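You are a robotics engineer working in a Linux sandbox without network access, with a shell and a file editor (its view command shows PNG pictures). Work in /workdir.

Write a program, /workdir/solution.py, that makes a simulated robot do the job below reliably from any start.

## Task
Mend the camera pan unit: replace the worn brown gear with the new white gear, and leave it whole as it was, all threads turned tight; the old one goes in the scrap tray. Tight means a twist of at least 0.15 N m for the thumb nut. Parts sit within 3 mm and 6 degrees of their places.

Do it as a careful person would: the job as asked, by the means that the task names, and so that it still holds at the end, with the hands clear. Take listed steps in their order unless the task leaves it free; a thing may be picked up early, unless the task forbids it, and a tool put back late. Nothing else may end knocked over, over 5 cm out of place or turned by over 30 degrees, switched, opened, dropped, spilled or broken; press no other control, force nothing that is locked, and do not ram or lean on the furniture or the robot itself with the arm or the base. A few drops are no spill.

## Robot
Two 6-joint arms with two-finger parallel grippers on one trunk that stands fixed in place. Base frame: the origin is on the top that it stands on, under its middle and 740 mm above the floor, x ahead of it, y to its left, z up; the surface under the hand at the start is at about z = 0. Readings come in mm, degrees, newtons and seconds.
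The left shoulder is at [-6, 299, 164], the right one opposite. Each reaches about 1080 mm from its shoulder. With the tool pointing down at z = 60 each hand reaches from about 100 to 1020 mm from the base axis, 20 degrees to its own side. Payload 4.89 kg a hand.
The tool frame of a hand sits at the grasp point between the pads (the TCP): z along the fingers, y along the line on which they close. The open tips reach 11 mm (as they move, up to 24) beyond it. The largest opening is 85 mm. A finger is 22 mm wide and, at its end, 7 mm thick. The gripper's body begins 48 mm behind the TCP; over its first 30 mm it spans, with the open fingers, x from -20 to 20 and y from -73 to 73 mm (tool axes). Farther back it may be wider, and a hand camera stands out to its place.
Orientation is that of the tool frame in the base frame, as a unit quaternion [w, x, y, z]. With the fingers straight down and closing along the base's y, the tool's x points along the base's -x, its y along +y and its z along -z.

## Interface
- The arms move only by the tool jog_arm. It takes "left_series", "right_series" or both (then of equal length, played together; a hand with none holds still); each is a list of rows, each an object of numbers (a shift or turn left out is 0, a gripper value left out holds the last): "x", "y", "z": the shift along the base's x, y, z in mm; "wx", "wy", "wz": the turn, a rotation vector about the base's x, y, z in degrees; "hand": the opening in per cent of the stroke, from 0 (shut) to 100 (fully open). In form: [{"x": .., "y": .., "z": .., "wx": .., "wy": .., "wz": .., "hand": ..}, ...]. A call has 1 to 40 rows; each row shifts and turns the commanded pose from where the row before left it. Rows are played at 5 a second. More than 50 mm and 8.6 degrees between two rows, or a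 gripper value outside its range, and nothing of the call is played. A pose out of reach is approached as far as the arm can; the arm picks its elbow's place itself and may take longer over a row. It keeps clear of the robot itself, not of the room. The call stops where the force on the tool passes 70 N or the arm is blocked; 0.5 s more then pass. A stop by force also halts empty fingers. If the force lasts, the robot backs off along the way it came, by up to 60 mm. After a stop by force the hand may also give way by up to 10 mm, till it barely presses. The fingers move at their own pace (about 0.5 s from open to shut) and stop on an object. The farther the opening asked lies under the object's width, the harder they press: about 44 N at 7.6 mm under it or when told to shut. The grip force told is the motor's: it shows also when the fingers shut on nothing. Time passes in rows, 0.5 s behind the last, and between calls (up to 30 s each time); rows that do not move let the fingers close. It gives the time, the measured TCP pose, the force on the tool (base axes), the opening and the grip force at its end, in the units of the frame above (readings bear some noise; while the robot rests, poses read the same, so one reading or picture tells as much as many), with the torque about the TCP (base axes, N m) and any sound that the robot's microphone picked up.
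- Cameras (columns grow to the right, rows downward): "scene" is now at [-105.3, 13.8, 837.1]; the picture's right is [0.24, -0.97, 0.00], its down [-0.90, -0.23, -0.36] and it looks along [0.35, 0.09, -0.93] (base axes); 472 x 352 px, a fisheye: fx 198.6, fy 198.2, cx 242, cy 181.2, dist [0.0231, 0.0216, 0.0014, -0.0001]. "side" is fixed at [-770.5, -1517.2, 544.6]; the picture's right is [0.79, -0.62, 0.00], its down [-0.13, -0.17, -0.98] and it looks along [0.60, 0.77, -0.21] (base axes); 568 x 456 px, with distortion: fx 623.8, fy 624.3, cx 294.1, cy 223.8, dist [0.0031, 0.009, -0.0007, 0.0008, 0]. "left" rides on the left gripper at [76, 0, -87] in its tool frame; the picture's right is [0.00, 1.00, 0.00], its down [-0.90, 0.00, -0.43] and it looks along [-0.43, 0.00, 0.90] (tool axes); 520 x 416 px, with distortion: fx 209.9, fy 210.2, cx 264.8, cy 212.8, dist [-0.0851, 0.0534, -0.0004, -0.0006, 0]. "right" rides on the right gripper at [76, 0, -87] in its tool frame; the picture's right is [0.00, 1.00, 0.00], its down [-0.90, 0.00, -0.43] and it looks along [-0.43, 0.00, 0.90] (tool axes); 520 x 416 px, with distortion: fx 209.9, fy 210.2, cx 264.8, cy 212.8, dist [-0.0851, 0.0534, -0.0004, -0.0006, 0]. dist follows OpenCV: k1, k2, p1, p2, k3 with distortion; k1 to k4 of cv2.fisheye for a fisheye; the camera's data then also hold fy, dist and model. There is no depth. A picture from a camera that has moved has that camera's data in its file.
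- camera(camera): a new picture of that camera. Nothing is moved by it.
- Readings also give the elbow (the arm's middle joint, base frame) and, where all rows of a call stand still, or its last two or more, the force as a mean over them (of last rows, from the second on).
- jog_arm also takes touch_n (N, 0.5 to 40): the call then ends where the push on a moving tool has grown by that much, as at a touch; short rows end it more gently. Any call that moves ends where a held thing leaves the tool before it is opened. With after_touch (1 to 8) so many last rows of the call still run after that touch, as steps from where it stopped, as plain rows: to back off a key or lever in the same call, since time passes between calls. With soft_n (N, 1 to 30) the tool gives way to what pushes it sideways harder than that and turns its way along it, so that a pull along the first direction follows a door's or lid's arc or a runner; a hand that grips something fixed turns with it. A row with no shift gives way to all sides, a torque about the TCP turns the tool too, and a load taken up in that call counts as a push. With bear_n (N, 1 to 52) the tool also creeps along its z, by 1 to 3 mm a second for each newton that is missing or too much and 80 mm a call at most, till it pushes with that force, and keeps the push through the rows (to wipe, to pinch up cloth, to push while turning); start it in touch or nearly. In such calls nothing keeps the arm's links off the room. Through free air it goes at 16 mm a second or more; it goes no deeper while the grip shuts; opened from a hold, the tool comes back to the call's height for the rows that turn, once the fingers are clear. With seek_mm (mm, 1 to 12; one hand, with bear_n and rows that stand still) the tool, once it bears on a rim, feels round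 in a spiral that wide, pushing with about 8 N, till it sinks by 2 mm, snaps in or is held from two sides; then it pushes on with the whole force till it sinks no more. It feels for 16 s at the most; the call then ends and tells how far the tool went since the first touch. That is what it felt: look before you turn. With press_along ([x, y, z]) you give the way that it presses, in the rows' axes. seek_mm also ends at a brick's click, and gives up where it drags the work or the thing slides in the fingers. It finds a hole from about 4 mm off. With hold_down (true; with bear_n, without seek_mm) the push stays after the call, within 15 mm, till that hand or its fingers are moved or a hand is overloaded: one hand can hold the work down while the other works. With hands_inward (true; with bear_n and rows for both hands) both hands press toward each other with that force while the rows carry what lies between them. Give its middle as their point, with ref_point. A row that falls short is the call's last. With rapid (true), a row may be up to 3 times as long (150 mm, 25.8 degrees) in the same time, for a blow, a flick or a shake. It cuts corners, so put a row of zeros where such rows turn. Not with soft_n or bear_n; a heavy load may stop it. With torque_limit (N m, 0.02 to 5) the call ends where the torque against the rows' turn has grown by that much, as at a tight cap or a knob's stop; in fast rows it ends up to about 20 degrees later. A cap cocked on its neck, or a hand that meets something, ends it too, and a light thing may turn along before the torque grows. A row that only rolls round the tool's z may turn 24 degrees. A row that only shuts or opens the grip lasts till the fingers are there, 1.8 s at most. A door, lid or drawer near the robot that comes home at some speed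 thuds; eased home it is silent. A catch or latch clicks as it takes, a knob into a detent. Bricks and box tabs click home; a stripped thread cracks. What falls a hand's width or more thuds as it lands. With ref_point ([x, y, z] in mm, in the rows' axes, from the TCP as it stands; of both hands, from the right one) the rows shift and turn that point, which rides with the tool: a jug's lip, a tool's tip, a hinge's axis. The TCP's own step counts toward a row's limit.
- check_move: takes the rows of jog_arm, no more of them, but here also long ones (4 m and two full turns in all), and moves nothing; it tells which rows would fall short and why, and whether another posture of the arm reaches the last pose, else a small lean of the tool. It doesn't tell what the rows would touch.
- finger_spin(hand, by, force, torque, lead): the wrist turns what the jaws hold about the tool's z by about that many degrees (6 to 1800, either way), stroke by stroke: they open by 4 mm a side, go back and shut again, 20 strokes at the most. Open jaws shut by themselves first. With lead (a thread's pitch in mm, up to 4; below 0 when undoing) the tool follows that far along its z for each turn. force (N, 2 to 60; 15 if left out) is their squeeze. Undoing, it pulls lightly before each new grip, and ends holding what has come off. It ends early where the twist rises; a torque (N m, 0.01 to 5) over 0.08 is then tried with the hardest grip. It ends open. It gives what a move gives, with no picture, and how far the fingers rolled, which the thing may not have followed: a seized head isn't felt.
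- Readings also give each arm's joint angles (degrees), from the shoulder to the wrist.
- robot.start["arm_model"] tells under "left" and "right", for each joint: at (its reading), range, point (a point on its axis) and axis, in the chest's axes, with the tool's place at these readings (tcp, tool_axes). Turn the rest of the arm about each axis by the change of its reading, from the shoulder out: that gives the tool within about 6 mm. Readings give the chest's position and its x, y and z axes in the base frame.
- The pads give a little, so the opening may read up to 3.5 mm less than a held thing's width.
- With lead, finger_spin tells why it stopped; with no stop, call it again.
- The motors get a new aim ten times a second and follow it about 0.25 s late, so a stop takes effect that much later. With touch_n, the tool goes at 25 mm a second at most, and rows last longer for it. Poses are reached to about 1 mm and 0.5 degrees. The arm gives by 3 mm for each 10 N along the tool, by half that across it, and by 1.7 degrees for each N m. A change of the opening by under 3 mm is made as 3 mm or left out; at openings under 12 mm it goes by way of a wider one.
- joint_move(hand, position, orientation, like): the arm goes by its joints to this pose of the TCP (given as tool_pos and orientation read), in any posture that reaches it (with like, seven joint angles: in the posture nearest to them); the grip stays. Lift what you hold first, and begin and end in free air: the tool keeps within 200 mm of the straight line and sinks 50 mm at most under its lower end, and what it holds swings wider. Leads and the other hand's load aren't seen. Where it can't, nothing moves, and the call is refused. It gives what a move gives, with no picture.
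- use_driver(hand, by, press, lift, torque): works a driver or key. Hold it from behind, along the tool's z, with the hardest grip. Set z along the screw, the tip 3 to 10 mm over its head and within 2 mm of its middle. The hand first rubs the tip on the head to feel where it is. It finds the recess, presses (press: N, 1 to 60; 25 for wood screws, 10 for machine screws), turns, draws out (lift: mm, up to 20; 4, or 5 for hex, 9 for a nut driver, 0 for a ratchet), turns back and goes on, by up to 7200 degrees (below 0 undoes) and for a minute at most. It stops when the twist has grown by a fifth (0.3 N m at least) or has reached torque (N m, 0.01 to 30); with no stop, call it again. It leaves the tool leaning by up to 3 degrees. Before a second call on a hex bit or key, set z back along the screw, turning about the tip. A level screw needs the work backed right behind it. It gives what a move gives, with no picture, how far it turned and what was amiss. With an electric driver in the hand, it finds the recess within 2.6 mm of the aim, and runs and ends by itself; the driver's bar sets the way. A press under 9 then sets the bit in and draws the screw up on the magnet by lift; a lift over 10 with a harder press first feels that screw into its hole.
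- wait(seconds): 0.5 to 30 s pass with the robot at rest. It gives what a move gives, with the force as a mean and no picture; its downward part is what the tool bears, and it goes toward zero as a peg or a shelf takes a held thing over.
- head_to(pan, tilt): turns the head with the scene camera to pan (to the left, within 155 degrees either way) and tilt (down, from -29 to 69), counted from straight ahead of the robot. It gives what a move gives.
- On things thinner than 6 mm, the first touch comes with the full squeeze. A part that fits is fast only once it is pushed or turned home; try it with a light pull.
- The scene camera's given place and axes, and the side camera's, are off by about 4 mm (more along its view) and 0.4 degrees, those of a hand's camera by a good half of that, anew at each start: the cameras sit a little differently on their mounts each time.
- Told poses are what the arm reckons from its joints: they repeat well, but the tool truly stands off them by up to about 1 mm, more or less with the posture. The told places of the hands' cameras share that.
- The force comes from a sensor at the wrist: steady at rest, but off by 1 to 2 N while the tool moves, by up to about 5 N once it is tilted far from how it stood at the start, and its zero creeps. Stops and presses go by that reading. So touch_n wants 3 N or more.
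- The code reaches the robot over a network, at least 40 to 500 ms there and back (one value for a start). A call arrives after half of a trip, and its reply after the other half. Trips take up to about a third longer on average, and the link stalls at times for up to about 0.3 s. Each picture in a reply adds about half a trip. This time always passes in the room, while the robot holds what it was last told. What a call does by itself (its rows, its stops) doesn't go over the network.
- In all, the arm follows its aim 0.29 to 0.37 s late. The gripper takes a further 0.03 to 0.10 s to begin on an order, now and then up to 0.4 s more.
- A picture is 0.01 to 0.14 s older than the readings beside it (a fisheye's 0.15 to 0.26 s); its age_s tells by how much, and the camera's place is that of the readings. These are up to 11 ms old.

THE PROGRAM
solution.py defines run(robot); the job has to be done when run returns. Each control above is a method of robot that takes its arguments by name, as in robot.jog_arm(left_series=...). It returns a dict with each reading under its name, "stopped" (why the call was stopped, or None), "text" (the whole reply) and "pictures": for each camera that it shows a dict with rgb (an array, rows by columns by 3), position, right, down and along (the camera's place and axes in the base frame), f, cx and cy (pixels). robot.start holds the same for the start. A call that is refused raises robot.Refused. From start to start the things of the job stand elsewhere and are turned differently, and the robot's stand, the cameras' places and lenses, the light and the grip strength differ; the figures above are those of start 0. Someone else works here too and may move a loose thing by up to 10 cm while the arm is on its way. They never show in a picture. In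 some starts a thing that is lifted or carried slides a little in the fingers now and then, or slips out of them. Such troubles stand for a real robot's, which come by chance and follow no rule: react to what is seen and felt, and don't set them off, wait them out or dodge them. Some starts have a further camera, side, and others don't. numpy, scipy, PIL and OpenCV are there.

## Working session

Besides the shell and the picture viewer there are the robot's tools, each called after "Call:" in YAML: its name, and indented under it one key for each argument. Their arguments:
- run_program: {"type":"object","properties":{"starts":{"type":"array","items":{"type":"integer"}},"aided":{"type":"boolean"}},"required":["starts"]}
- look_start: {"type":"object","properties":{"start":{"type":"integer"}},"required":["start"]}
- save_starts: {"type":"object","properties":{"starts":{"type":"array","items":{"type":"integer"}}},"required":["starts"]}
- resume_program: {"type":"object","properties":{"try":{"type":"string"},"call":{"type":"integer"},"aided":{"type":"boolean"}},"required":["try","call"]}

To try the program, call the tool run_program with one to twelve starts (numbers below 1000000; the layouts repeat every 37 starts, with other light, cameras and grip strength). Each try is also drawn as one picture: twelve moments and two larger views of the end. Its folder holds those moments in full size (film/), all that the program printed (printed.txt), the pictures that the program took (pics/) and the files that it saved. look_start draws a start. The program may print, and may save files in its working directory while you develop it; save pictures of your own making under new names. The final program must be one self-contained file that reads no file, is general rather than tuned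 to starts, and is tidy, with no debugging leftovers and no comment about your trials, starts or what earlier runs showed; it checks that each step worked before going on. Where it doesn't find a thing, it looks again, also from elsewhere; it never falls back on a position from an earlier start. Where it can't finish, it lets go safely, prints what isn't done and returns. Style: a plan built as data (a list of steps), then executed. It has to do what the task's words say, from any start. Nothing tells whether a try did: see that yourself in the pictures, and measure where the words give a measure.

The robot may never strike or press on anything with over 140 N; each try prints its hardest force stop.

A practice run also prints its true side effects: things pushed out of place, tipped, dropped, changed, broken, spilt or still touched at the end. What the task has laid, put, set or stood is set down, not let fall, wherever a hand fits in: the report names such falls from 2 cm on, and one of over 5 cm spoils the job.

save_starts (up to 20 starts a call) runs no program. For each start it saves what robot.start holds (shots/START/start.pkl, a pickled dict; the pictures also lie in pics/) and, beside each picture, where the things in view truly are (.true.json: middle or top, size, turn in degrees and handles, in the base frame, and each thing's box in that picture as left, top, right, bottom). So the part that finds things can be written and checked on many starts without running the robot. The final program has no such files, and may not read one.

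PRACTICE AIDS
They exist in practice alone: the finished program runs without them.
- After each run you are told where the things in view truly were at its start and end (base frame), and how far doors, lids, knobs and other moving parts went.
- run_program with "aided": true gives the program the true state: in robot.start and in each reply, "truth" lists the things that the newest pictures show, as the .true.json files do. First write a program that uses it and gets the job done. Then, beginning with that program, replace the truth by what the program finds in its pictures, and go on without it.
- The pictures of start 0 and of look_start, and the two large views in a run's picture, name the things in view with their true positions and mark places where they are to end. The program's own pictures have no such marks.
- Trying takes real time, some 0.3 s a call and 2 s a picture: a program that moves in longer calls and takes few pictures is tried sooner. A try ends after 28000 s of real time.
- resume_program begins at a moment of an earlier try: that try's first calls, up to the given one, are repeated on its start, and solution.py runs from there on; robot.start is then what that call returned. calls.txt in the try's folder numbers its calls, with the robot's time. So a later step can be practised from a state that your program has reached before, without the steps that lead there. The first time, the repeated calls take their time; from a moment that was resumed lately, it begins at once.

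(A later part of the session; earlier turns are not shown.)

Call:
run_program:
  starts: [0,2,4,6,8,10,13,15,17,19,21,23]
  aided: true

```text
start 0: the program ran to its end; ended at 1734 s after 648 calls; force stops 0; side effects: none; picture: runs/042_start0/film.png
truly, at the start (base frame, mm): pan unit housing middle [167.0, -79.0, 48.0], turned -59.0 degrees; white gear middle [189.0, 235.0, 15.0], turned -129.0 degrees; blue gear middle [168.0, -81.0, 65.0], turned -59.0 degrees; brass output gear middle [184.0, -108.0, 87.0], turned -59.0 degrees; bearing plate middle [167.0, -79.0, 81.0], turned -59.0 degrees; thumb nut middle [128.0, -12.0, 92.0], turned -59.0 degrees; study camera middle [179.0, -111.0, 123.0], turned -59.0 degrees; worn brown gear middle [153.0, -56.0, 57.0], turned -59.0 degrees; pan scrap top [349.0, -318.0, 4.0], turned -90.0 degrees; pan unit leaflet middle [482.0, -2.0, 133.0], turned -93.0 degrees; scrap tray middle [349.0, -318.0, 9.0], turned -90.0 degrees
truly, at the end (base frame, mm): pan unit housing middle [164.0, -81.0, 48.0], turned -59.0 degrees; white gear middle [151.0, -58.0, 57.0], turned 122.0 degrees; blue gear middle [166.0, -83.0, 65.0], turned -52.0 degrees; brass output gear middle [182.0, -109.0, 87.0], turned -122.0 degrees; bearing plate middle [164.0, -81.0, 81.0], turned -59.0 degrees; thumb nut middle [124.0, -15.0, 92.0], turned 2.0 degrees; thumb nut middle [205.0, -148.0, 92.0], turned 5.0 degrees; study camera middle [177.0, -112.0, 123.0], turned -59.0 degrees; worn brown gear middle [349.0, -318.0, 15.0], turned -120.0 degrees; pan scrap top [349.0, -318.0, 4.0], turned -90.0 degrees
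put on the brass output gear: the brass output gear slipped out of the fingers
put on the brass output gear: the brass output gear does not go down its pin
put on the bearing plate: the bearing plate slipped out of the fingers
put on the bearing plate: the fingers did not close on the bearing plate
put on the bearing plate: the bearing plate does not go down its pin
put on the bearing plate: the fingers did not close on the bearing plate
The worn gear is in the scrap tray, and the unit is whole again with the new gear in it.

start 2: the program ran to its end; ended at 2757 s after 1040 calls; force stops 7, the hardest at 129 N; side effects: pan camera on the floor; picture: runs/042_start2/film.png
truly, at the start (base frame, mm): pan unit housing middle [146.0, -116.0, 48.0], turned -104.0 degrees; white gear middle [133.0, 127.0, 15.0], turned -92.0 degrees; blue gear middle [145.0, -118.0, 65.0], turned -104.0 degrees; brass output gear middle [138.0, -148.0, 87.0], turned -104.0 degrees; bearing plate middle [146.0, -116.0, 81.0], turned -104.0 degrees; thumb nut middle [164.0, -40.0, 92.0], turned -104.0 degrees; thumb nut middle [127.0, -192.0, 92.0], turned -104.0 degrees; study camera middle [132.0, -146.0, 123.0], turned -104.0 degrees; worn brown gear middle [152.0, -90.0, 57.0], turned -104.0 degrees; pan scrap top [286.0, -430.0, 4.0], turned -75.0 degrees; pan unit leaflet middle [405.0, -35.0, 133.0], turned -93.0 degrees; scrap tray middle [286.0, -430.0, 9.0], turned -75.0 degrees
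truly, at the end (base frame, mm): pan unit housing middle [144.0, -114.0, 48.0], turned -103.0 degrees; white gear middle [150.0, -88.0, 57.0], turned 74.0 degrees; brass output gear middle [135.0, -146.0, 87.0], turned -93.0 degrees; bearing plate middle [144.0, -114.0, 81.0], turned -103.0 degrees; thumb nut middle [162.0, -39.0, 92.0], turned -119.0 degrees; thumb nut middle [125.0, -190.0, 92.0], turned -27.0 degrees; study camera middle [430.0, 53.0, -718.0], turned 23.0 degrees; worn brown gear middle [256.0, -436.0, 15.0], turned -149.0 degrees; pan scrap top [286.0, -430.0, 4.0], turned -75.0 degrees
take off the study camera: the study camera slipped out of the fingers
take off the study camera: the study camera slipped out of the fingers
take off the bearing plate: the bearing plate slipped out of the fingers
take off the bearing plate: the fingers did not close on the bearing plate
take off the bearing plate: the bearing plate is not to be found
take off the bearing plate: the bearing plate slipped out of the fingers
put on the study camera: the study camera is not to be found
put on the study camera: the study camera does not go down its pin
put on the study camera: the fingers did not close on the study camera
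put on the study camera: the study camera is not to be found
put on the study camera: the study camera is not to be found
put on the study camera: the study camera is not to be found
put on the study camera: the study camera is not to be found
put on the study camera: the study camera is not to be found
Not done: put on the study camera

start 4: the program ran to its end; ended at 1425 s after 594 calls; force stops 0; side effects: none; picture: runs/042_start4/film.png
truly, at the start (base frame, mm): pan unit housing middle [234.0, 0.0, 48.0], turned -87.0 degrees; white gear middle [223.0, 213.0, 15.0], turned -84.0 degrees; blue gear middle [234.0, -2.0, 65.0], turned -87.0 degrees; brass output gear middle [236.0, -33.0, 87.0], turned -87.0 degrees; bearing plate middle [234.0, 0.0, 81.0], turned -87.0 degrees; thumb nut middle [229.0, 78.0, 92.0], turned -87.0 degrees; thumb nut middle [238.0, -78.0, 92.0], turned -87.0 degrees; study camera middle [230.0, -34.0, 123.0], turned -87.0 degrees; worn brown gear middle [232.0, 27.0, 57.0], turned -87.0 degrees; pan scrap top [149.0, -265.0, 4.0], turned -83.0 degrees; pan unit leaflet middle [520.0, 38.0, 133.0], turned -87.0 degrees; spares tray middle [223.0, 213.0, 9.0], turned -84.0 degrees
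truly, at the end (base frame, mm): pan unit housing middle [233.0, 0.0, 48.0], turned -87.0 degrees; white gear middle [223.0, 213.0, 15.0], turned -84.0 degrees; blue gear middle [234.0, -2.0, 65.0], turned -87.0 degrees; brass output gear middle [235.0, -33.0, 87.0], turned -87.0 degrees; orange spacer middle [232.0, 27.0, 72.0], turned -87.0 degrees; bearing plate middle [68.0, 196.0, 3.0], turned -60.0 degrees; thumb nut middle [293.0, -227.0, 9.0], turned 15.0 degrees; thumb nut middle [347.0, -133.0, 9.0], turned -60.0 degrees; study camera middle [134.0, -100.0, 22.0], turned -90.0 degrees; worn brown gear middle [232.0, 27.0, 57.0], turned -87.0 degrees; pan scrap top [149.0, -265.0, 4.0], turned -83.0 degrees
take off the bearing plate: the bearing plate slipped out of the fingers
take off the bearing plate: the bearing plate will not stand on its foot
take off the bearing plate: the bearing plate slipped out of the fingers
take off the bearing plate: the bearing plate will not stand on its foot
take off the bearing plate: the bearing plate slipped out of the fingers
take off the bearing plate: the bearing plate slipped out of the fingers
take off the bearing plate: the bearing plate slipped out of the fingers
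take off the bearing plate: the bearing plate slipped out of the fingers
Not done: take off the bearing plate; take off the spacer; take off the brass output gear; take off the blue gear; scrap the worn brown gear; put on the new white gear; put on the blue gear; put on the brass output gear; put on the spacer; put on the bearing plate; put on the thumb nut at the motor end; tighten the thumb nut at the motor end; put on the thumb nut at the output end; tighten the thumb nut at the output end; put on the study camera

start 6: the program ran to its end; ended at 1847 s after 745 calls; force stops 0; side effects: none; picture: runs/042_start6/film.png
truly, at the start (base frame, mm): pan unit housing middle [216.0, 53.0, 48.0], turned -130.0 degrees; white gear middle [172.0, 253.0, 15.0], turned -104.0 degrees; blue gear middle [215.0, 51.0, 65.0], turned -130.0 degrees; brass output gear middle [195.0, 28.0, 87.0], turned -130.0 degrees; bearing plate middle [216.0, 53.0, 81.0], turned -130.0 degrees; thumb nut middle [266.0, 112.0, 92.0], turned -130.0 degrees; thumb nut middle [166.0, -7.0, 92.0], turned -130.0 degrees; study camera middle [190.0, 31.0, 123.0], turned -130.0 degrees; worn brown gear middle [233.0, 73.0, 57.0], turned -130.0 degrees; pan scrap top [162.0, -242.0, 4.0], turned -101.0 degrees; pan unit leaflet middle [463.0, -84.0, 133.0], turned -95.0 degrees
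truly, at the end (base frame, mm): pan unit housing middle [216.0, 52.0, 48.0], turned -130.0 degrees; white gear middle [233.0, 72.0, 57.0], turned 26.0 degrees; blue gear middle [215.0, 50.0, 65.0], turned -131.0 degrees; brass output gear middle [195.0, 26.0, 87.0], turned 110.0 degrees; orange spacer middle [233.0, 73.0, 72.0], turned -130.0 degrees; bearing plate middle [167.0, 130.0, 14.0], turned -142.0 degrees; thumb nut middle [319.0, 186.0, 9.0], turned -60.0 degrees; thumb nut middle [318.0, 295.0, 9.0], turned -58.0 degrees; study camera middle [257.0, -56.0, 22.0], turned -149.0 degrees; worn brown gear middle [162.0, -243.0, 15.0], turned -150.0 degrees; pan scrap top [162.0, -242.0, 4.0], turned -101.0 degrees
take off the study camera: the study camera slipped out of the fingers
take off the study camera: the study camera slipped out of the fingers
put on the bearing plate: the bearing plate slipped out of the fingers
put on the bearing plate: the bearing plate is not to be found
put on the bearing plate: the bearing plate is not to be found
put on the bearing plate: the bearing plate is not to be found
put on the bearing plate: the bearing plate slipped out of the fingers
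put on the bearing plate: the bearing plate does not go down its pin
put on the bearing plate: the bearing plate does not go down its pin
put on the bearing plate: the fingers did not close on the bearing plate
Not done: put on the bearing plate; put on the thumb nut at the motor end; tighten the thumb nut at the motor end; put on the thumb nut at the output end; tighten the thumb nut at the output end; put on the study camera

start 8: the program ran to its end; ended at 2860 s after 1264 calls; force stops 0; side effects: none; picture: runs/042_start8/film.png
truly, at the start (base frame, mm): pan unit housing middle [248.0, -164.0, 48.0], turned -110.0 degrees; white gear middle [181.0, 235.0, 15.0], turned -102.0 degrees; blue gear middle [247.0, -166.0, 65.0], turned -110.0 degrees; brass output gear middle [237.0, -196.0, 87.0], turned -110.0 degrees; bearing plate middle [248.0, -164.0, 81.0], turned -110.0 degrees; thumb nut middle [274.0, -91.0, 92.0], turned -110.0 degrees; thumb nut middle [222.0, -238.0, 92.0], turned -110.0 degrees; study camera middle [231.0, -194.0, 123.0], turned -110.0 degrees; worn brown gear middle [257.0, -139.0, 57.0], turned -110.0 degrees; pan scrap top [253.0, -381.0, 4.0], turned -120.0 degrees; pan unit leaflet middle [499.0, -156.0, 133.0], turned -97.0 degrees; scrap tray middle [253.0, -381.0, 9.0], turned -120.0 degrees
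truly, at the end (base frame, mm): pan unit housing middle [246.0, -163.0, 48.0], turned -109.0 degrees; white gear middle [255.0, -138.0, 57.0], turned 69.0 degrees; blue gear middle [245.0, -165.0, 65.0], turned -109.0 degrees; brass output gear middle [235.0, -195.0, 87.0], turned -109.0 degrees; bearing plate middle [246.0, -164.0, 81.0], turned -109.0 degrees; thumb nut middle [272.0, -90.0, 92.0], turned -166.0 degrees; thumb nut middle [220.0, -237.0, 92.0], turned -31.0 degrees; study camera middle [89.0, -91.0, 19.0], turned 14.0 degrees; worn brown gear middle [253.0, -380.0, 15.0], turned -120.0 degrees; pan scrap top [253.0, -381.0, 4.0], turned -120.0 degrees
take off the bearing plate: the bearing plate slipped out of the fingers
take off the bearing plate: the bearing plate slipped out of the fingers
put on the study camera: the study camera is not to be found
put on the study camera: the study camera is not to be found
put on the study camera: the study camera is not to be found
put on the study camera: the study camera is not to be found
put on the study camera: the study camera is not to be found
put on the study camera: the study camera is not to be found
put on the study camera: the study camera is not to be found
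put on the study camera: the study camera is not to be found
Not done: put on the study camera

start 10: the program ran to its end; ended at 1425 s after 739 calls; force stops 8, the hardest at 97 N; side effects: none; picture: runs/042_start10/film.png
truly, at the start (base frame, mm): pan unit housing middle [199.0, 105.0, 48.0], turned -62.0 degrees; white gear middle [190.0, 360.0, 15.0], turned -90.0 degrees; blue gear middle [200.0, 104.0, 65.0], turned -62.0 degrees; brass output gear middle [215.0, 76.0, 87.0], turned -62.0 degrees; bearing plate middle [199.0, 105.0, 81.0], turned -62.0 degrees; thumb nut middle [163.0, 174.0, 92.0], turned -62.0 degrees; thumb nut middle [236.0, 37.0, 92.0], turned -62.0 degrees; study camera middle [210.0, 74.0, 123.0], turned -62.0 degrees; worn brown gear middle [187.0, 129.0, 57.0], turned -62.0 degrees; pan scrap top [108.0, -289.0, 4.0], turned -89.0 degrees; pan unit leaflet middle [423.0, 69.0, 133.0], turned -93.0 degrees; spares tray middle [190.0, 360.0, 9.0], turned -90.0 degrees
truly, at the end (base frame, mm): pan unit housing middle [199.0, 105.0, 48.0], turned -62.0 degrees; white gear middle [190.0, 360.0, 15.0], turned -90.0 degrees; blue gear middle [200.0, 104.0, 65.0], turned -62.0 degrees; brass output gear middle [215.0, 76.0, 87.0], turned -62.0 degrees; bearing plate middle [199.0, 105.0, 81.0], turned -62.0 degrees; thumb nut middle [163.0, 174.0, 92.0], turned -62.0 degrees; study camera middle [168.0, -40.0, 22.0], turned -40.0 degrees; worn brown gear middle [187.0, 129.0, 57.0], turned -62.0 degrees; pan scrap top [108.0, -289.0, 4.0], turned -89.0 degrees
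take off the study camera: the study camera slipped out of the fingers
take off the study camera: the study camera is not to be found
take off the study camera: the study camera is not to be found
take off the study camera: the study camera is not to be found
take off the study camera: the study camera is not to be found
take off the study camera: the study camera is not to be found
take off the study camera: the study camera is not to be found
take off the study camera: the study camera is not to be found
Not done: take off the study camera; find room for the bearing plate; take off the thumb nut at the output end; take off the thumb nut at the motor end; take off the bearing plate; take off the spacer; take off the brass output gear; take off the blue gear; scrap the worn brown gear; put on the new white gear; put on the blue gear; put on the brass output gear; put on the spacer; put on the bearing plate; put on the thumb nut at the motor end; tighten the thumb nut at the motor end; put on the thumb nut at the output end; tighten the thumb nut at the output end; put on the study camera

start 13: the program ran to its end; ended at 1391 s after 441 calls; force stops 0; side effects: none; picture: runs/042_start13/film.png
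truly, at the start (base frame, mm): pan unit housing middle [245.0, -33.0, 48.0], turned -113.0 degrees; white gear middle [141.0, 206.0, 15.0], turned -126.0 degrees; blue gear middle [244.0, -35.0, 65.0], turned -113.0 degrees; brass output gear middle [232.0, -63.0, 87.0], turned -113.0 degrees; bearing plate middle [245.0, -33.0, 81.0], turned -113.0 degrees; thumb nut middle [275.0, 39.0, 92.0], turned -113.0 degrees; thumb nut middle [215.0, -105.0, 92.0], turned -113.0 degrees; study camera middle [227.0, -61.0, 123.0], turned -113.0 degrees; worn brown gear middle [256.0, -8.0, 57.0], turned -113.0 degrees; pan scrap top [200.0, -249.0, 4.0], turned -61.0 degrees; pan unit leaflet middle [437.0, -81.0, 133.0], turned -91.0 degrees
truly, at the end (base frame, mm): pan unit housing middle [243.0, -31.0, 48.0], turned -112.0 degrees; white gear middle [253.0, -7.0, 57.0], turned 72.0 degrees; blue gear middle [242.0, -32.0, 65.0], turned -120.0 degrees; brass output gear middle [230.0, -62.0, 87.0], turned -112.0 degrees; bearing plate middle [243.0, -32.0, 80.0], turned -112.0 degrees; thumb nut middle [273.0, 41.0, 92.0], turned -168.0 degrees; thumb nut middle [213.0, -103.0, 92.0], turned -16.0 degrees; study camera middle [225.0, -60.0, 123.0], turned -112.0 degrees; worn brown gear middle [201.0, -250.0, 15.0], turned -128.0 degrees; pan scrap top [200.0, -249.0, 4.0], turned -61.0 degrees
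The worn gear is in the scrap tray, and the unit is whole again with the new gear in it.

start 15: the program ran to its end; ended at 1657 s after 699 calls; force stops 1, the hardest at 70 N; side effects: none; picture: runs/042_start15/film.png
truly, at the start (base frame, mm): pan unit housing middle [193.0, 34.0, 48.0], turned -91.0 degrees; white gear middle [208.0, 227.0, 15.0], turned -104.0 degrees; blue gear middle [193.0, 32.0, 65.0], turned -91.0 degrees; brass output gear middle [192.0, 1.0, 87.0], turned -91.0 degrees; bearing plate middle [193.0, 34.0, 81.0], turned -91.0 degrees; thumb nut middle [193.0, 112.0, 92.0], turned -91.0 degrees; thumb nut middle [192.0, -44.0, 92.0], turned -91.0 degrees; study camera middle [186.0, 1.0, 123.0], turned -91.0 degrees; worn brown gear middle [193.0, 61.0, 57.0], turned -91.0 degrees; pan scrap top [330.0, -328.0, 4.0], turned -88.0 degrees; pan unit leaflet middle [487.0, 99.0, 133.0], turned -77.0 degrees; scrap tray middle [330.0, -328.0, 9.0], turned -88.0 degrees
truly, at the end (base frame, mm): pan unit housing middle [192.0, 34.0, 48.0], turned -91.0 degrees; white gear middle [192.0, 60.0, 57.0], turned 85.0 degrees; blue gear middle [192.0, 31.0, 65.0], turned -90.0 degrees; brass output gear middle [191.0, 1.0, 87.0], turned -93.0 degrees; bearing plate middle [192.0, 34.0, 81.0], turned -91.0 degrees; thumb nut middle [193.0, 112.0, 92.0], turned -141.0 degrees; thumb nut middle [479.0, -164.0, 11.0], turned 147.0 degrees; study camera middle [370.0, 42.0, 22.0], turned -96.0 degrees; worn brown gear middle [330.0, -328.0, 15.0], turned -150.0 degrees; pan scrap top [330.0, -328.0, 4.0], turned -88.0 degrees
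take off the study camera: the study camera slipped out of the fingers
take off the study camera: the study camera slipped out of the fingers
take off the bearing plate: the bearing plate slipped out of the fingers
put on the bearing plate: the bearing plate slipped out of the fingers
put on the bearing plate: the fingers did not close on the bearing plate
tighten the thumb nut at the output end: the fingers met something on their way down to the thumb nut at the output end
tighten the thumb nut at the output end: the fingers met something on their way down to the thumb nut at the output end
tighten the thumb nut at the output end: the fingers met something on their way down to the thumb nut at the output end
tighten the thumb nut at the output end: the fingers did not close on the thumb nut at the output end
tighten the thumb nut at the output end: the thumb nut at the output end did not come off its stud
tighten the thumb nut at the output end: the right hand has no room or reach
tighten the thumb nut at the output end: the left hand has no room or reach
tighten the thumb nut at the output end: the right hand has no room or reach
Not done: tighten the thumb nut at the output end; put on the study camera

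start 17: the program ran to its end; ended at 1099 s after 669 calls; force stops 0; side effects: none; picture: runs/042_start17/film.png
truly, at the start (base frame, mm): pan unit housing middle [182.0, -89.0, 48.0], turned -141.0 degrees; white gear middle [213.0, 152.0, 15.0], turned -117.0 degrees; blue gear middle [181.0, -90.0, 65.0], turned -141.0 degrees; brass output gear middle [157.0, -110.0, 87.0], turned -141.0 degrees; bearing plate middle [182.0, -89.0, 81.0], turned -141.0 degrees; thumb nut middle [243.0, -40.0, 92.0], turned -141.0 degrees; thumb nut middle [122.0, -138.0, 92.0], turned -141.0 degrees; study camera middle [153.0, -105.0, 123.0], turned -141.0 degrees; worn brown gear middle [203.0, -72.0, 57.0], turned -141.0 degrees; pan scrap top [245.0, -386.0, 4.0], turned -58.0 degrees; pan unit leaflet middle [491.0, -83.0, 133.0], turned -97.0 degrees
truly, at the end (base frame, mm): pan unit housing middle [182.0, -89.0, 48.0], turned -141.0 degrees; white gear middle [213.0, 152.0, 15.0], turned -117.0 degrees; blue gear middle [181.0, -90.0, 65.0], turned -141.0 degrees; brass output gear middle [156.0, -109.0, 87.0], turned -141.0 degrees; bearing plate middle [182.0, -89.0, 81.0], turned -141.0 degrees; thumb nut middle [243.0, -40.0, 92.0], turned -141.0 degrees; thumb nut middle [122.0, -138.0, 92.0], turned -141.0 degrees; study camera middle [232.0, -129.0, 22.0], turned 40.0 degrees; worn brown gear middle [203.0, -72.0, 57.0], turned -141.0 degrees; pan scrap top [245.0, -386.0, 4.0], turned -58.0 degrees
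take off the study camera: the study camera slipped out of the fingers
take off the study camera: the study camera slipped out of the fingers
take off the study camera: the study camera is not to be found
take off the study camera: the study camera is not to be found
take off the study camera: the study camera is not to be found
take off the study camera: the study camera is not to be found
take off the study camera: the study camera is not to be found
take off the study camera: the study camera is not to be found
Not done: take off the study camera; find room for the bearing plate; take off the thumb nut at the output end; take off the thumb nut at the motor end; take off the bearing plate; take off the spacer; take off the brass output gear; take off the blue gear; scrap the worn brown gear; put on the new white gear; put on the blue gear; put on the brass output gear; put on the spacer; put on the bearing plate; put on the thumb nut at the motor end; tighten the thumb nut at the motor end; put on the thumb nut at the output end; tighten the thumb nut at the output end; put on the study camera

start 19: the program ran to its end; ended at 1369 s after 454 calls; force stops 0; side effects: none; picture: runs/042_start19/film.png
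truly, at the start (base frame, mm): pan unit housing middle [160.0, 66.0, 48.0], turned -61.0 degrees; white gear middle [233.0, 320.0, 15.0], turned -101.0 degrees; blue gear middle [161.0, 64.0, 65.0], turned -61.0 degrees; brass output gear middle [176.0, 37.0, 87.0], turned -61.0 degrees; bearing plate middle [160.0, 66.0, 81.0], turned -61.0 degrees; thumb nut middle [123.0, 134.0, 92.0], turned -61.0 degrees; thumb nut middle [198.0, -3.0, 92.0], turned -61.0 degrees; study camera middle [171.0, 34.0, 123.0], turned -61.0 degrees; worn brown gear middle [148.0, 89.0, 57.0], turned -61.0 degrees; pan scrap top [213.0, -143.0, 4.0], turned -171.0 degrees; pan unit leaflet middle [485.0, 55.0, 133.0], turned -77.0 degrees; spares tray middle [233.0, 320.0, 9.0], turned -101.0 degrees
truly, at the end (base frame, mm): pan unit housing middle [158.0, 64.0, 48.0], turned -62.0 degrees; white gear middle [146.0, 88.0, 57.0], turned 117.0 degrees; brass output gear middle [174.0, 35.0, 87.0], turned -62.0 degrees; bearing plate middle [159.0, 64.0, 80.0], turned -62.0 degrees; thumb nut middle [122.0, 133.0, 92.0], turned 108.0 degrees; thumb nut middle [195.0, -5.0, 92.0], turned 92.0 degrees; study camera middle [169.0, 32.0, 123.0], turned -62.0 degrees; worn brown gear middle [215.0, -143.0, 15.0], turned -90.0 degrees; pan scrap top [213.0, -143.0, 4.0], turned -171.0 degrees
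put on the bearing plate: the bearing plate slipped out of the fingers
put on the bearing plate: the bearing plate slipped out of the fingers
The worn gear is in the scrap tray, and the unit is whole again with the new gear in it.

start 21: the program ran to its end; ended at 1532 s after 484 calls; force stops 0; side effects: none; picture: runs/042_start21/film.png
truly, at the start (base frame, mm): pan unit housing middle [178.0, 75.0, 48.0], turned -164.0 degrees; white gear middle [189.0, 253.0, 15.0], turned -75.0 degrees; blue gear middle [176.0, 74.0, 65.0], turned -164.0 degrees; brass output gear middle [146.0, 66.0, 87.0], turned -164.0 degrees; bearing plate middle [178.0, 75.0, 81.0], turned -164.0 degrees; thumb nut middle [253.0, 96.0, 92.0], turned -164.0 degrees; thumb nut middle [103.0, 54.0, 92.0], turned -164.0 degrees; study camera middle [144.0, 72.0, 123.0], turned -164.0 degrees; worn brown gear middle [204.0, 82.0, 57.0], turned -164.0 degrees; pan scrap top [227.0, -192.0, 4.0], turned 46.0 degrees; pan unit leaflet middle [458.0, -66.0, 133.0], turned -97.0 degrees; spares tray middle [189.0, 253.0, 9.0], turned -75.0 degrees
truly, at the end (base frame, mm): pan unit housing middle [178.0, 72.0, 48.0], turned -164.0 degrees; white gear middle [204.0, 79.0, 57.0], turned 20.0 degrees; blue gear middle [176.0, 71.0, 65.0], turned -164.0 degrees; brass output gear middle [146.0, 63.0, 87.0], turned -165.0 degrees; bearing plate middle [178.0, 72.0, 81.0], turned -164.0 degrees; thumb nut middle [253.0, 93.0, 92.0], turned 73.0 degrees; thumb nut middle [103.0, 50.0, 92.0], turned 172.0 degrees; study camera middle [145.0, 69.0, 123.0], turned -165.0 degrees; worn brown gear middle [227.0, -191.0, 15.0], turned 150.0 degrees; pan scrap top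 [227.0, -192.0, 4.0], turned 46.0 degrees
take off the bearing plate: the bearing plate slipped out of the fingers
put on the study camera: the study camera slipped out of the fingers
The worn gear is in the scrap tray, and the unit is whole again with the new gear in it.

start 23: the program ran to its end; ended at 1417 s after 490 calls; force stops 0; side effects: none; picture: runs/042_start23/film.png
truly, at the start (base frame, mm): pan unit housing middle [314.0, 18.0, 48.0], turned -82.0 degrees; white gear middle [318.0, 254.0, 15.0], turned -82.0 degrees; blue gear middle [314.0, 16.0, 65.0], turned -82.0 degrees; brass output gear middle [319.0, -15.0, 87.0], turned -82.0 degrees; bearing plate middle [314.0, 18.0, 81.0], turned -82.0 degrees; thumb nut middle [303.0, 95.0, 92.0], turned -82.0 degrees; thumb nut middle [326.0, -60.0, 92.0], turned -82.0 degrees; study camera middle [313.0, -16.0, 123.0], turned -82.0 degrees; worn brown gear middle [310.0, 44.0, 57.0], turned -82.0 degrees; pan scrap top [191.0, -207.0, 4.0], turned -23.0 degrees; pan unit leaflet middle [503.0, -86.0, 133.0], turned -95.0 degrees; spares tray middle [318.0, 254.0, 9.0], turned -82.0 degrees
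truly, at the end (base frame, mm): pan unit housing middle [311.0, 16.0, 48.0], turned -82.0 degrees; white gear middle [308.0, 44.0, 57.0], turned 96.0 degrees; blue gear middle [312.0, 15.0, 65.0], turned -81.0 degrees; brass output gear middle [316.0, -16.0, 87.0], turned -152.0 degrees; bearing plate middle [312.0, 16.0, 80.0], turned -82.0 degrees; thumb nut middle [300.0, 94.0, 92.0], turned -99.0 degrees; thumb nut middle [323.0, -61.0, 92.0], turned -62.0 degrees; study camera middle [311.0, -17.0, 123.0], turned -82.0 degrees; worn brown gear middle [190.0, -208.0, 15.0], turned -90.0 degrees; pan scrap top [191.0, -207.0, 4.0], turned -23.0 degrees
take off the brass output gear: the brass output gear slipped out of the fingers
put on the bearing plate: the bearing plate slipped out of the fingers
put on the study camera: the study camera slipped out of the fingers
The worn gear is in the scrap tray, and the unit is whole again with the new gear in it.
```

```bash
cd /workdir; for d in runs/042_start{0,2,4,6,8,10,15,17,19,21,23}; do echo "--- $d"; grep -A8 "DROP" $d/log.txt | grep "DROP\|     T " | awk '/DROP/{print; n=0; next} n++==0{print}' | cut -c1-150; done
```

```text
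--- runs/042_start0
  DROP bearing plate [165.6, -79.7, 184.7] row {'x': -4, 'y': -10, 'z': 0}
     T bearing plate [250.0, -30.0, 3.0] -66.0 0 [0.0, 6.0]
--- runs/042_start2
  DROP study camera [239.5, -140.1, 75.5] row {'x': 0, 'y': 0, 'z': -36}
     T study camera [237.0, -139.0, 22.0] -124.0 0 [0.0, 43.0]
  DROP study camera [242.7, -141.9, 125.2] row {'x': 0, 'y': 0, 'z': 29}
     T study camera [237.0, -138.0, 22.0] -125.0 0 [0.0, 43.0]
  DROP bearing plate [177.1, -53.9, 226.4] row {'x': 8, 'y': 15, 'z': 10}
     T bearing plate [215.0, -80.0, 3.0] -104.0 180 [0.0, 6.0]
  DROP bearing plate [378.2, -337.6, 247.3] row {'x': -7, 'y': 5, 'z': 10}
     T bearing plate [446.0, -382.0, 3.0] -35.0 180 [0.0, 6.0]
--- runs/042_start4
  DROP bearing plate [319.8, -149.7, 184.6] row {'x': 0, 'y': -30, 'z': 0}
     T bearing plate [317.0, -88.0, 3.0] -99.0 0 [0.0, 6.0]
--- runs/042_start6
  DROP study camera [259.9, -60.5, 75.5] row {'x': 0, 'y': 0, 'z': -36}
     T study camera [270.0, -131.0, 22.0] 139.0 90 [0.0, 44.0]
  DROP study camera [266.3, -134.4, 126.2] row {'x': 0, 'y': 0, 'z': 29}
     T study camera [279.0, -138.0, 22.0] 141.0 90 [0.0, 44.0]
  DROP bearing plate [320.7, 240.6, 132.8] row {'x': 0, 'y': 0, 'z': 26}
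     T bearing plate [316.0, 239.0, 21.0] -88.0 0 [18.0, 24.0]
  DROP bearing plate [313.9, 230.0, 157.9] row {'x': 0, 'y': 0, 'z': 27}
     T bearing plate [314.0, 239.0, 21.0] -88.0 0 [18.0, 24.0]
--- runs/042_start8
  DROP bearing plate [260.4, -66.2, 184.8] row {'x': 0, 'y': 17, 'z': 0}
     T bearing plate [194.0, -60.0, 15.0] -102.0 7 [0.0, 29.0]
  DROP bearing plate [259.6, 99.8, 184.1] row {'x': -35, 'y': -13, 'z': 0}
     T bearing plate [327.0, 126.0, 3.0] 25.0 0 [0.0, 6.0]
--- runs/042_start10
  DROP study camera [160.3, -59.2, 185.0] row {'x': 0, 'y': -13, 'z': 0}
     T study camera [168.0, -40.0, 22.0] -40.0 90 [0.0, 44.0]
--- runs/042_start15
  DROP study camera [299.7, 20.1, 184.9] row {'x': 25, 'y': 5, 'z': 0}
     T study camera [280.0, 20.0, 22.0] -115.0 0 [0.0, 43.0]
  DROP study camera [285.7, 16.7, 96.5] row {'x': 0, 'y': 0, 'z': 29}
     T study camera [280.0, 20.0, 22.0] -115.0 0 [0.0, 43.0]
  DROP bearing plate [280.0, -119.9, 185.3] row {'x': 2, 'y': -10, 'z': 0}
     T bearing plate [270.0, -82.0, 3.0] -179.0 0 [0.0, 6.0]
  DROP bearing plate [200.3, 25.4, 184.4] row {'x': -8, 'y': 7, 'z': 0}
     T bearing plate [289.0, -2.0, 3.0] -77.0 180 [0.0, 6.0]
--- runs/042_start17
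  DROP study camera [156.1, -109.0, 184.6] row {'x': 0, 'y': 0, 'z': 16}
     T study camera [153.0, -105.0, 124.0] -141.0 0 [102.0, 145.0]
  DROP study camera [260.4, -159.7, 75.2] row {'x': 0, 'y': 0, 'z': -36}
     T study camera [232.0, -129.0, 22.0] 40.0 90 [0.0, 44.0]
--- runs/042_start19
  DROP bearing plate [301.0, -0.2, 184.8] row {'x': 0, 'y': 0, 'z': 26}
     T bearing plate [274.0, -14.0, 3.0] -61.0 0 [0.0, 6.0]
  DROP bearing plate [275.3, -14.4, 77.1] row {'x': 0, 'y': 0, 'z': 27}
     T bearing plate [275.0, -14.0, 3.0] -61.0 0 [0.0, 6.0]
--- runs/042_start21
  DROP bearing plate [254.4, 154.2, 185.6] row {'x': 11, 'y': 11, 'z': 0}
     T bearing plate [237.0, 156.0, 13.0] -175.0 6 [0.0, 26.0]
  DROP study camera [239.7, -21.1, 154.4] row {'x': 0, 'y': 0, 'z': 29}
     T study camera [240.0, -15.0, 22.0] 178.0 0 [0.0, 43.0]
--- runs/042_start23
  DROP bearing plate [313.2, 16.8, 148.8] row {'x': 0, 'y': 0, 'z': -36}
     T bearing plate [314.0, 17.0, 81.0] -82.0 0 [78.0, 84.0]
  DROP study camera [201.3, 20.4, 184.7] row {'x': 0, 'y': 0, 'z': 29}
     T study camera [207.0, 23.0, 22.0] 123.0 0 [0.0, 43.0]
```

```bash
cd /workdir && for d in runs/042_start{2,10,15}; do echo "--- $d"; grep -n "passed\|too high\|force on the tool\|blocked\|hardest" $d/log.txt | grep -v "TOUCH" | cut -c1-330 | head -9; done
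```

```text
--- runs/042_start2
347:  #261 826s jog_ r [495.3, -338.8, 255.3] yaw 29.8 F[-0.2, 0.1, 0.3] M[-0.02, 0.0, 0.02] w55.6  stops so far: 1, the hardest at 70 N | stopped in row 3 (right hand): the force on the tool passed its limit at 70 N (the readings are from after the stop)
349:  #263 830s jog_ r [502.4, -355.4, 240.0] yaw 31.6 F[-0.6, 0.1, -0.9] M[-0.01, -0.05, 0.0] w55.6  stops so far: 2, the hardest at 78 N | stopped in row 3 (right hand): the force on the tool passed its limit at 78 N (the readings are from after the stop)
351:  #265 833s jog_ r [502.6, -357.2, 233.6] yaw 31.4 F[-0.7, -0.1, 0.0] M[0.03, -0.07, 0.01] w55.6  stops so far: 3, the hardest at 78 N | stopped in row 2 (right hand): the force on the tool passed its limit at 70 N (the readings are from after the stop)
352:  #267 839s jog_ r [354.3, -397.7, 280.6] yaw -150.5 F[0.4, -0.5, -0.4] M[0.08, 0.06, 0.01] w55.6  stops so far: 3, the hardest at 78 N
355:  #270 843s jog_ r [356.2, -403.3, 185.3] yaw -150.3 F[-0.2, -0.5, 0.1] M[0.08, -0.03, 0.03] w55.6  stops so far: 3, the hardest at 78 N
356:  #271 845s jog_ r [356.4, -403.1, 135.5] yaw -150.3 F[0.4, -1.2, 1.1] M[0.17, 0.06, 0.02] w55.6  stops so far: 3, the hardest at 78 N
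364:  #274 847s jog_ r [356.2, -403.1, 185.1] yaw -150.3 F[-1.0, 0.0, -0.3] M[0.0, -0.12, 0.02] w55.6  stops so far: 3, the hardest at 78 N
365:  #275 850s jog_ r [423.4, -365.5, 185.1] yaw -60.7 F[-0.6, -0.2, 0.0] M[0.02, -0.08, 0.02] w55.6  stops so far: 3, the hardest at 78 N
366:  #276 859s jog_ r [423.1, -365.8, 23.7] yaw -60.8 F[0.3, -0.5, -0.1] M[0.07, 0.05, 0.03] w55.6 {'touch_n': 5.0} stops so far: 3, the hardest at 78 N
--- runs/042_start10
316:  #261 472s jog_ l [535.7, 319.0, 246.3] yaw 49.5 F[-3.2, 0.0, 1.0] M[-0.02, -0.21, -0.1] w85.1  stops so far: 1, the hardest at 70 N | stopped in row 6 (left hand): the force on the tool passed its limit at 70 N (the readings are from after the stop)
318:  #263 477s jog_ l [539.5, 320.1, 243.8] yaw 46.8 F[-2.2, -2.4, -0.1] M[0.27, -0.05, -0.12] w85.1  stops so far: 2, the hardest at 80 N | stopped in row 2 (left hand): the force on the tool passed its limit at 80 N (the readings are from after the stop)
327:  #264 485s jog_ l [298.5, 100.1, 479.7] yaw -49.4 F[0.5, -0.9, -0.2] M[0.12, 0.11, 0.0] w85.1  stops so far: 2, the hardest at 80 N
328:  #265 487s jog_ l [63.1, 144.7, 679.9] yaw -59.2 F[0.2, 0.2, 0.1] M[-0.01, 0.06, -0.01] w85.1  stops so far: 2, the hardest at 80 N
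329:  #266 489s jog_ r [300.0, -100.0, 479.4] yaw 49.8 F[-0.2, -0.4, -0.1] M[0.04, -0.04, 0.01] w28.1  stops so far: 2, the hardest at 80 N
331:  #268 492s jog_ r [198.5, 6.1, 184.2] yaw 59.7 F[0.4, -0.2, 0.3] M[0.02, 0.05, 0.0] w28.1  stops so far: 2, the hardest at 80 N
332:  #269 493s jog_ r [198.8, 6.8, 134.1] yaw 59.7 F[0.3, -0.2, 0.1] M[0.02, 0.04, 0.01] w28.1  stops so far: 2, the hardest at 80 N
335:  #272 494s jog_ r [198.4, 6.4, 185.2] yaw 59.7 F[0.2, 0.2, -0.1] M[-0.05, 0.02, 0.0] w28.1  stops so far: 2, the hardest at 80 N
336:  #273 499s jog_ r [198.0, -124.7, 279.9] yaw -59.7 F[0.3, -0.1, -0.6] M[-0.01, 0.04, 0.0] w28.1  stops so far: 2, the hardest at 80 N
--- runs/042_start15
761:  #508 1367s jog_ r [191.7, -44.0, 119.2] yaw 149.6 F[-0.8, 1.0, 0.4] M[-0.18, -0.07, -0.02] w0.0  stops so far: 1, the hardest at 70 N | stopped in row 1 (right hand): the force on the tool passed its limit at 70 N (the readings are from after the stop)
764:  #509 1368s jog_ r [191.8, -44.0, 119.1] yaw 149.5 F[-0.5, 0.9, 0.5] M[-0.17, -0.05, -0.01] w14.0  stops so far: 1, the hardest at 70 N
765:  #510 1370s jog_ r [191.2, -44.3, 185.1] yaw 149.5 F[-1.0, 1.4, 0.2] M[-0.24, -0.11, -0.04] w14.0  stops so far: 1, the hardest at 70 N
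768:  #512 1372s jog_ r [116.2, 34.7, 174.6] yaw 179.4 F[-0.7, 0.3, 0.8] M[-0.06, -0.06, -0.02] w14.0  stops so far: 1, the hardest at 70 N
775:  #515 1374s jog_ r [116.9, 34.3, 174.7] yaw 179.4 F[-0.6, 0.6, 0.6] M[-0.12, -0.03, -0.02] w14.0  stops so far: 1, the hardest at 70 N
781:  #518 1376s jog_ r [191.5, -44.7, 184.8] yaw 179.4 F[-1.0, 1.0, 0.8] M[-0.2, -0.1, -0.04] w33.9  stops so far: 1, the hardest at 70 N
782:  #519 1380s jog_ r [191.5, -44.0, 117.7] yaw 179.4 F[-0.9, 1.0, 1.0] M[-0.16, -0.1, -0.01] w33.9 {'touch_n': 5.0} stops so far: 1, the hardest at 70 N
784:  #520 1381s fing r [191.7, -45.2, 119.3] yaw 179.4 F[-1.1, 0.8, 0.7] M[-0.11, -0.09, -0.02] w0.0 {'by': -1800, 'lead': -1.0, 'torque': 0.6, 'force': 20} stops so far: 1, the hardest at 70 N | fingers rolled: 0.0 | strokes: 0 | stopped: the grip shut on nothing
789:  #521 1383s jog_ r [191.7, -45.3, 119.2] yaw 179.4 F[-0.7, 0.9, 0.9] M[-0.15, -0.07, -0.03] w14.0  stops so far: 1, the hardest at 70 N
```

```bash
cd /workdir && sed -n 335,352p runs/042_start2/log.txt | cut -c1-250; echo; sed -n 1,14p runs/042_start10/log.txt | cut -c1-400; sed -n 300,318p runs/042_start10/log.txt | cut -c1-250; grep -n "the hardest at" runs/042_start2/log.txt | grep stopped | grep -v TOUCH | cut -c1-200
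```

```text
  #248 798s jog_ r [419.3, -360.1, 38.6] yaw 119.7 F[-0.2, -0.3, -0.9] M[0.11, 0.03, 0.03] w40.0  
  #249 801s jog_ r [419.6, -360.0, 23.2] yaw 119.7 F[-1.1, -0.8, 2.5] M[0.2, 0.07, 0.03] w40.0 {'touch_n': 3.5} stopped in row 10 (right hand): TOUCH
  #250 802s jog_ r [419.5, -359.9, 23.2] yaw 120.1 F[-0.3, -0.6, 0.4] M[0.09, -0.04, 0.02] w55.6  
  #251 804s jog_ r [419.3, -359.8, 185.4] yaw 120.1 F[-0.3, -0.2, 0.0] M[0.03, -0.02, 0.01] w55.6  
  #253 813s jog_ r [353.4, -397.2, 185.4] yaw -150.1 F[-0.7, -0.3, -0.3] M[0.05, -0.08, 0.02] w55.6  
  #254 814s jog_ r [352.7, -397.2, 135.0] yaw -150.0 F[0.1, -0.4, 0.5] M[0.06, 0.03, 0.02] w55.6  
  #255 picture right 
     match (427.10 -375.00 yaw -60.26 z 0.0) score 0.63
  #257 816s jog_ r [353.3, -397.1, 185.2] yaw -150.0 F[-0.4, -0.6, 0.4] M[0.1, -0.04, 0.01] w55.6  
  #258 823s jog_ r [485.8, -321.6, 281.7] yaw 29.8 F[-0.7, -0.1, -1.0] M[0.01, -0.09, 0.01] w55.6  
  #259 picture right 
     match (454.60 -422.50 yaw -60.26 z 0.0) score 0.93
  #261 826s jog_ r [495.3, -338.8, 255.3] yaw 29.8 F[-0.2, 0.1, 0.3] M[-0.02, 0.0, 0.02] w55.6  stops so far: 1, the hardest at 70 N | stopped in row 3 (right hand): the force on the tool passed its limit at 70 N (the readings are from after the stop
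     match (464.60 -440.00 yaw -60.26 z 0.0) score 0.72
  #263 830s jog_ r [502.4, -355.4, 240.0] yaw 31.6 F[-0.6, 0.1, -0.9] M[-0.01, -0.05, 0.0] w55.6  stops so far: 2, the hardest at 78 N | stopped in row 3 (right hand): the force on the tool passed its limit at 78 N (the readings are from after the st
     match (444.60 -405.00 yaw -60.26 z 0.0) score 0.72
  #265 833s jog_ r [502.6, -357.2, 233.6] yaw 31.4 F[-0.7, -0.1, 0.0] M[0.03, -0.07, 0.01] w55.6  stops so far: 3, the hardest at 78 N | stopped in row 2 (right hand): the force on the tool passed its limit at 70 N (the readings are from after the st
  #267 839s jog_ r [354.3, -397.7, 280.6] yaw -150.5 F[0.4, -0.5, -0.4] M[0.08, 0.06, 0.01] w55.6  stops so far: 3, the hardest at 78 N

== survey 
  #1 2s jog_ l [442.4, 345.2, 520.1] yaw -0.1 F[0.1, 0.0, -0.5] M[0.0, 0.03, -0.01] w85.1  
  #2 5s jog_ l [63.4, 146.0, 679.1] yaw -59.8 F[0.5, -0.3, 0.1] M[0.04, 0.07, 0.01] w85.1  
  #3 7s jog_ r [473.5, -25.0, 520.8] yaw -0.0 F[0.0, -0.2, -0.7] M[0.05, -0.01, -0.01] w85.1  
  #4 10s jog_ r [62.9, -145.4, 679.8] yaw 60.0 F[0.6, 0.0, -0.2] M[0.0, 0.08, -0.01] w85.1  
  #6 picture scene 
  #7 picture left 
  #8 picture right 
     match (200.00 110.00 yaw -60.00 z 0.0) score 0.71
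     match (325.00 75.00 yaw -92.00 z 0.0) score 0.93
     match (190.00 360.00 yaw 90.00 z 0.0) score 0.76
     match (110.00 -285.00 yaw 80.00 z 0.0) score 0.82
   > survey  [('robot', '(0.00 0.00 yaw 0.00 z 0.0)'), ('pan unit', '(200.00 110.00 yaw -60.00 z 0.0)'), ('leaflet', '(325.00 75.00 yaw -92.00 z 0.0)'), ('spares tray', '(190.00 360.00 yaw 90.00 z 0.0)'), ('scrap tray', '(110.00 -285.00 yaw 80.00 z 0.0)'), ('new white gear', '(190.00 360.00 yaw 90.00 z 4.0)')]
== take_off study camera
  #247 443s jog_ l [170.6, 197.6, 279.0] yaw -60.0 F[0.1, -1.1, 0.3] M[0.17, 0.03, -0.02] w85.1  
  #248 picture left 
     match (-151.00 207.00 yaw 15.00 z 0.0) score 0.78
     match (-115.00 218.00 yaw -165.00 z 0.0) score 0.73
  #250 453s jog_ l [-29.8, 135.1, 185.6] yaw -45.0 F[-0.1, -0.4, 0.1] M[0.08, 0.01, 0.01] w85.1  
  #251 454s jog_ l [-29.7, 132.8, 185.4] yaw -45.0 F[-0.1, -0.6, -0.3] M[0.09, 0.02, 0.0] w85.1  
  #252 455s jog_ l [-29.5, 133.1, 135.2] yaw -45.0 F[-1.2, -0.4, 0.1] M[0.06, -0.14, 0.01] w85.1  
  #253 picture left 
     match (-108.00 222.00 yaw -165.00 z 0.0) score 0.30
     match (-135.00 220.00 yaw 155.00 z 0.0) score 0.64
  #255 460s jog_ l [-29.7, 133.0, 185.0] yaw -45.0 F[-0.2, -0.4, 0.3] M[0.07, 0.0, -0.02] w85.1  
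  #256 463s jog_ l [200.4, 200.7, 185.0] yaw 9.3 F[0.4, -0.2, -0.3] M[0.02, 0.06, 0.02] w85.1  
  #257 466s jog_ l [347.9, 365.9, 280.0] yaw 60.0 F[-0.9, -1.2, -0.4] M[0.16, -0.11, 0.02] w85.1  
  #258 picture left 
     match (570.00 241.00 yaw -10.00 z 0.0) score 0.67
  #260 470s jog_ l [379.4, 299.6, 329.9] yaw 48.0 F[0.5, -0.6, -0.1] M[0.07, 0.1, 0.0] w85.1  
  #261 472s jog_ l [535.7, 319.0, 246.3] yaw 49.5 F[-3.2, 0.0, 1.0] M[-0.02, -0.21, -0.1] w85.1  stops so far: 1, the hardest at 70 N | stopped in row 6 (left hand): the force on the tool passed its limit at 70 N (the readings are from after the stop
     match (585.00 307.00 yaw -10.00 z 0.0) score 0.63
  #263 477s jog_ l [539.5, 320.1, 243.8] yaw 46.8 F[-2.2, -2.4, -0.1] M[0.27, -0.05, -0.12] w85.1  stops so far: 2, the hardest at 80 N | stopped in row 2 (left hand): the force on the tool passed its limit at 80 N (the readings are from after the st
347:  #261 826s jog_ r [495.3, -338.8, 255.3] yaw 29.8 F[-0.2, 0.1, 0.3] M[-0.02, 0.0, 0.02] w55.6  stops so far: 1, the hardest at 70 N | stopped in row 3 (right hand): the force on the tool passed i
349:  #263 830s jog_ r [502.4, -355.4, 240.0] yaw 31.6 F[-0.6, 0.1, -0.9] M[-0.01, -0.05, 0.0] w55.6  stops so far: 2, the hardest at 78 N | stopped in row 3 (right hand): the force on the tool passed
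351:  #265 833s jog_ r [502.6, -357.2, 233.6] yaw 31.4 F[-0.7, -0.1, 0.0] M[0.03, -0.07, 0.01] w55.6  stops so far: 3, the hardest at 78 N | stopped in row 2 (right hand): the force on the tool passed
549:  #407 1138s jog_ r [151.2, -89.0, 77.4] yaw -103.6 F[0.8, -0.9, 1.1] M[0.12, 0.09, 0.02] w12.4 {'bear_n': 5, 'seek_mm': 4} the right tool went since the first touch: [0.5, -1.2, -35.9] | stops so
665:  #481 1274s jog_ r [150.8, -89.0, 93.5] yaw 76.1 F[-0.1, -1.3, 0.6] M[0.21, -0.02, 0.03] w12.8 {'bear_n': 5, 'seek_mm': 4} the right tool went since the first touch: [0.0, -0.3, -13.5] | stops so
781:  #556 1560s fing l [162.0, -38.8, 110.7] yaw -45.0 F[-0.3, -1.5, -0.7] M[0.23, -0.05, -0.03] w31.9 {'by': 1800, 'lead': 1.0, 'torque': 0.25, 'force': 15} stops so far: 3, the hardest at 78 N | fi
843:  #597 1770s fing l [125.2, -190.4, 110.4] yaw -161.5 F[-0.1, -1.6, -0.9] M[0.25, -0.01, -0.03] w31.9 {'by': 1800, 'lead': 1.0, 'torque': 0.25, 'force': 15} stops so far: 3, the hardest at 78 N | 
901:  #643 1861s jog_ l [489.0, 249.7, 258.5] yaw 72.8 F[-3.3, -0.9, -1.5] M[0.19, -0.32, -0.04] w0.0  stops so far: 4, the hardest at 129 N | stopped in row 6 (left hand): the force on the tool passe
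904:  #646 1869s jog_ l [485.9, 249.1, 254.2] yaw 73.7 F[-2.2, -0.7, -1.0] M[0.14, -0.16, -0.01] w0.0  stops so far: 5, the hardest at 129 N | stopped in row 6 (left hand): the force on the tool passe
907:  #649 1876s jog_ l [487.6, 239.5, 257.1] yaw 71.2 F[-0.6, -0.7, -1.0] M[0.12, -0.07, -0.02] w0.0  stops so far: 6, the hardest at 129 N | stopped in row 6 (left hand): the force on the tool passe
1059:  #759 2119s jog_ r [457.3, 216.5, 277.5] yaw -80.9 F[0.1, -0.8, 0.0] M[0.11, 0.01, 0.03] w13.9  the right forearm leant on something, up to 34 N | stops so far: 7, the hardest at 129 N | stopped
1062:  #762 2129s jog_ r [444.4, 223.9, 286.6] yaw 25.8 F[-0.4, -0.9, 0.8] M[0.14, -0.04, 0.02] w13.9  the right forearm leant on something, up to 33 N | stops so far: 8, the hardest at 129 N | stoppe
1065:  #765 2136s jog_ r [452.7, 246.6, 291.9] yaw 26.5 F[-0.5, -0.3, 0.5] M[0.06, -0.07, 0.03] w13.9  the right forearm leant on something, up to 34 N | stops so far: 9, the hardest at 129 N | stoppe
1136:  #824 2266s jog_ r [449.9, 269.5, 281.3] yaw 1.9 F[-0.5, -0.6, 0.6] M[0.09, -0.07, 0.03] w28.1  the right forearm leant on something, up to 27 N | stops so far: 10, the hardest at 129 N | stoppe
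1138:  #826 2271s jog_ r [450.7, 270.9, 281.0] yaw 3.1 F[0.5, -0.8, 1.1] M[0.12, 0.05, 0.03] w28.1  the right forearm leant on something, up to 94 N | hardest press of base, trunk or arm so far: 87 N 
1141:  #829 2278s jog_ r [454.4, 231.4, 289.7] yaw 2.3 F[0.9, -1.2, 0.1] M[0.17, 0.11, 0.02] w28.1  the right forearm leant on something, up to 26 N | hardest press of base, trunk or arm so far: 87 N 
1204:  #879 2385s jog_ l [447.1, -288.7, 292.0] yaw -70.6 F[-0.2, -2.1, -1.0] M[0.34, -0.02, -0.03] w13.9  the left forearm leant on something, up to 72 N | hardest press of base, trunk or arm so far:
1224:  #897 2433s jog_ l [486.1, 246.1, 259.6] yaw 66.2 F[-1.9, -1.5, -1.3] M[0.3, -0.16, -0.05] w13.9  hardest press of base, trunk or arm so far: 87 N | stops so far: 14, the hardest at 129 N | stop
1389:  #1030 2724s jog_ r [448.5, 291.4, 285.0] yaw 9.1 F[0.5, 0.1, 0.9] M[0.0, 0.08, 0.01] w42.0  the right forearm leant on something, up to 60 N | hardest press of base, trunk or arm so far: 87 N |
1391:  #1032 2730s jog_ r [437.1, 296.1, 277.3] yaw 25.5 F[0.2, -0.6, 1.1] M[0.1, 0.04, 0.02] w42.0  the right forearm leant on something, up to 79 N | hardest press of base, trunk or arm so far: 87 N
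```

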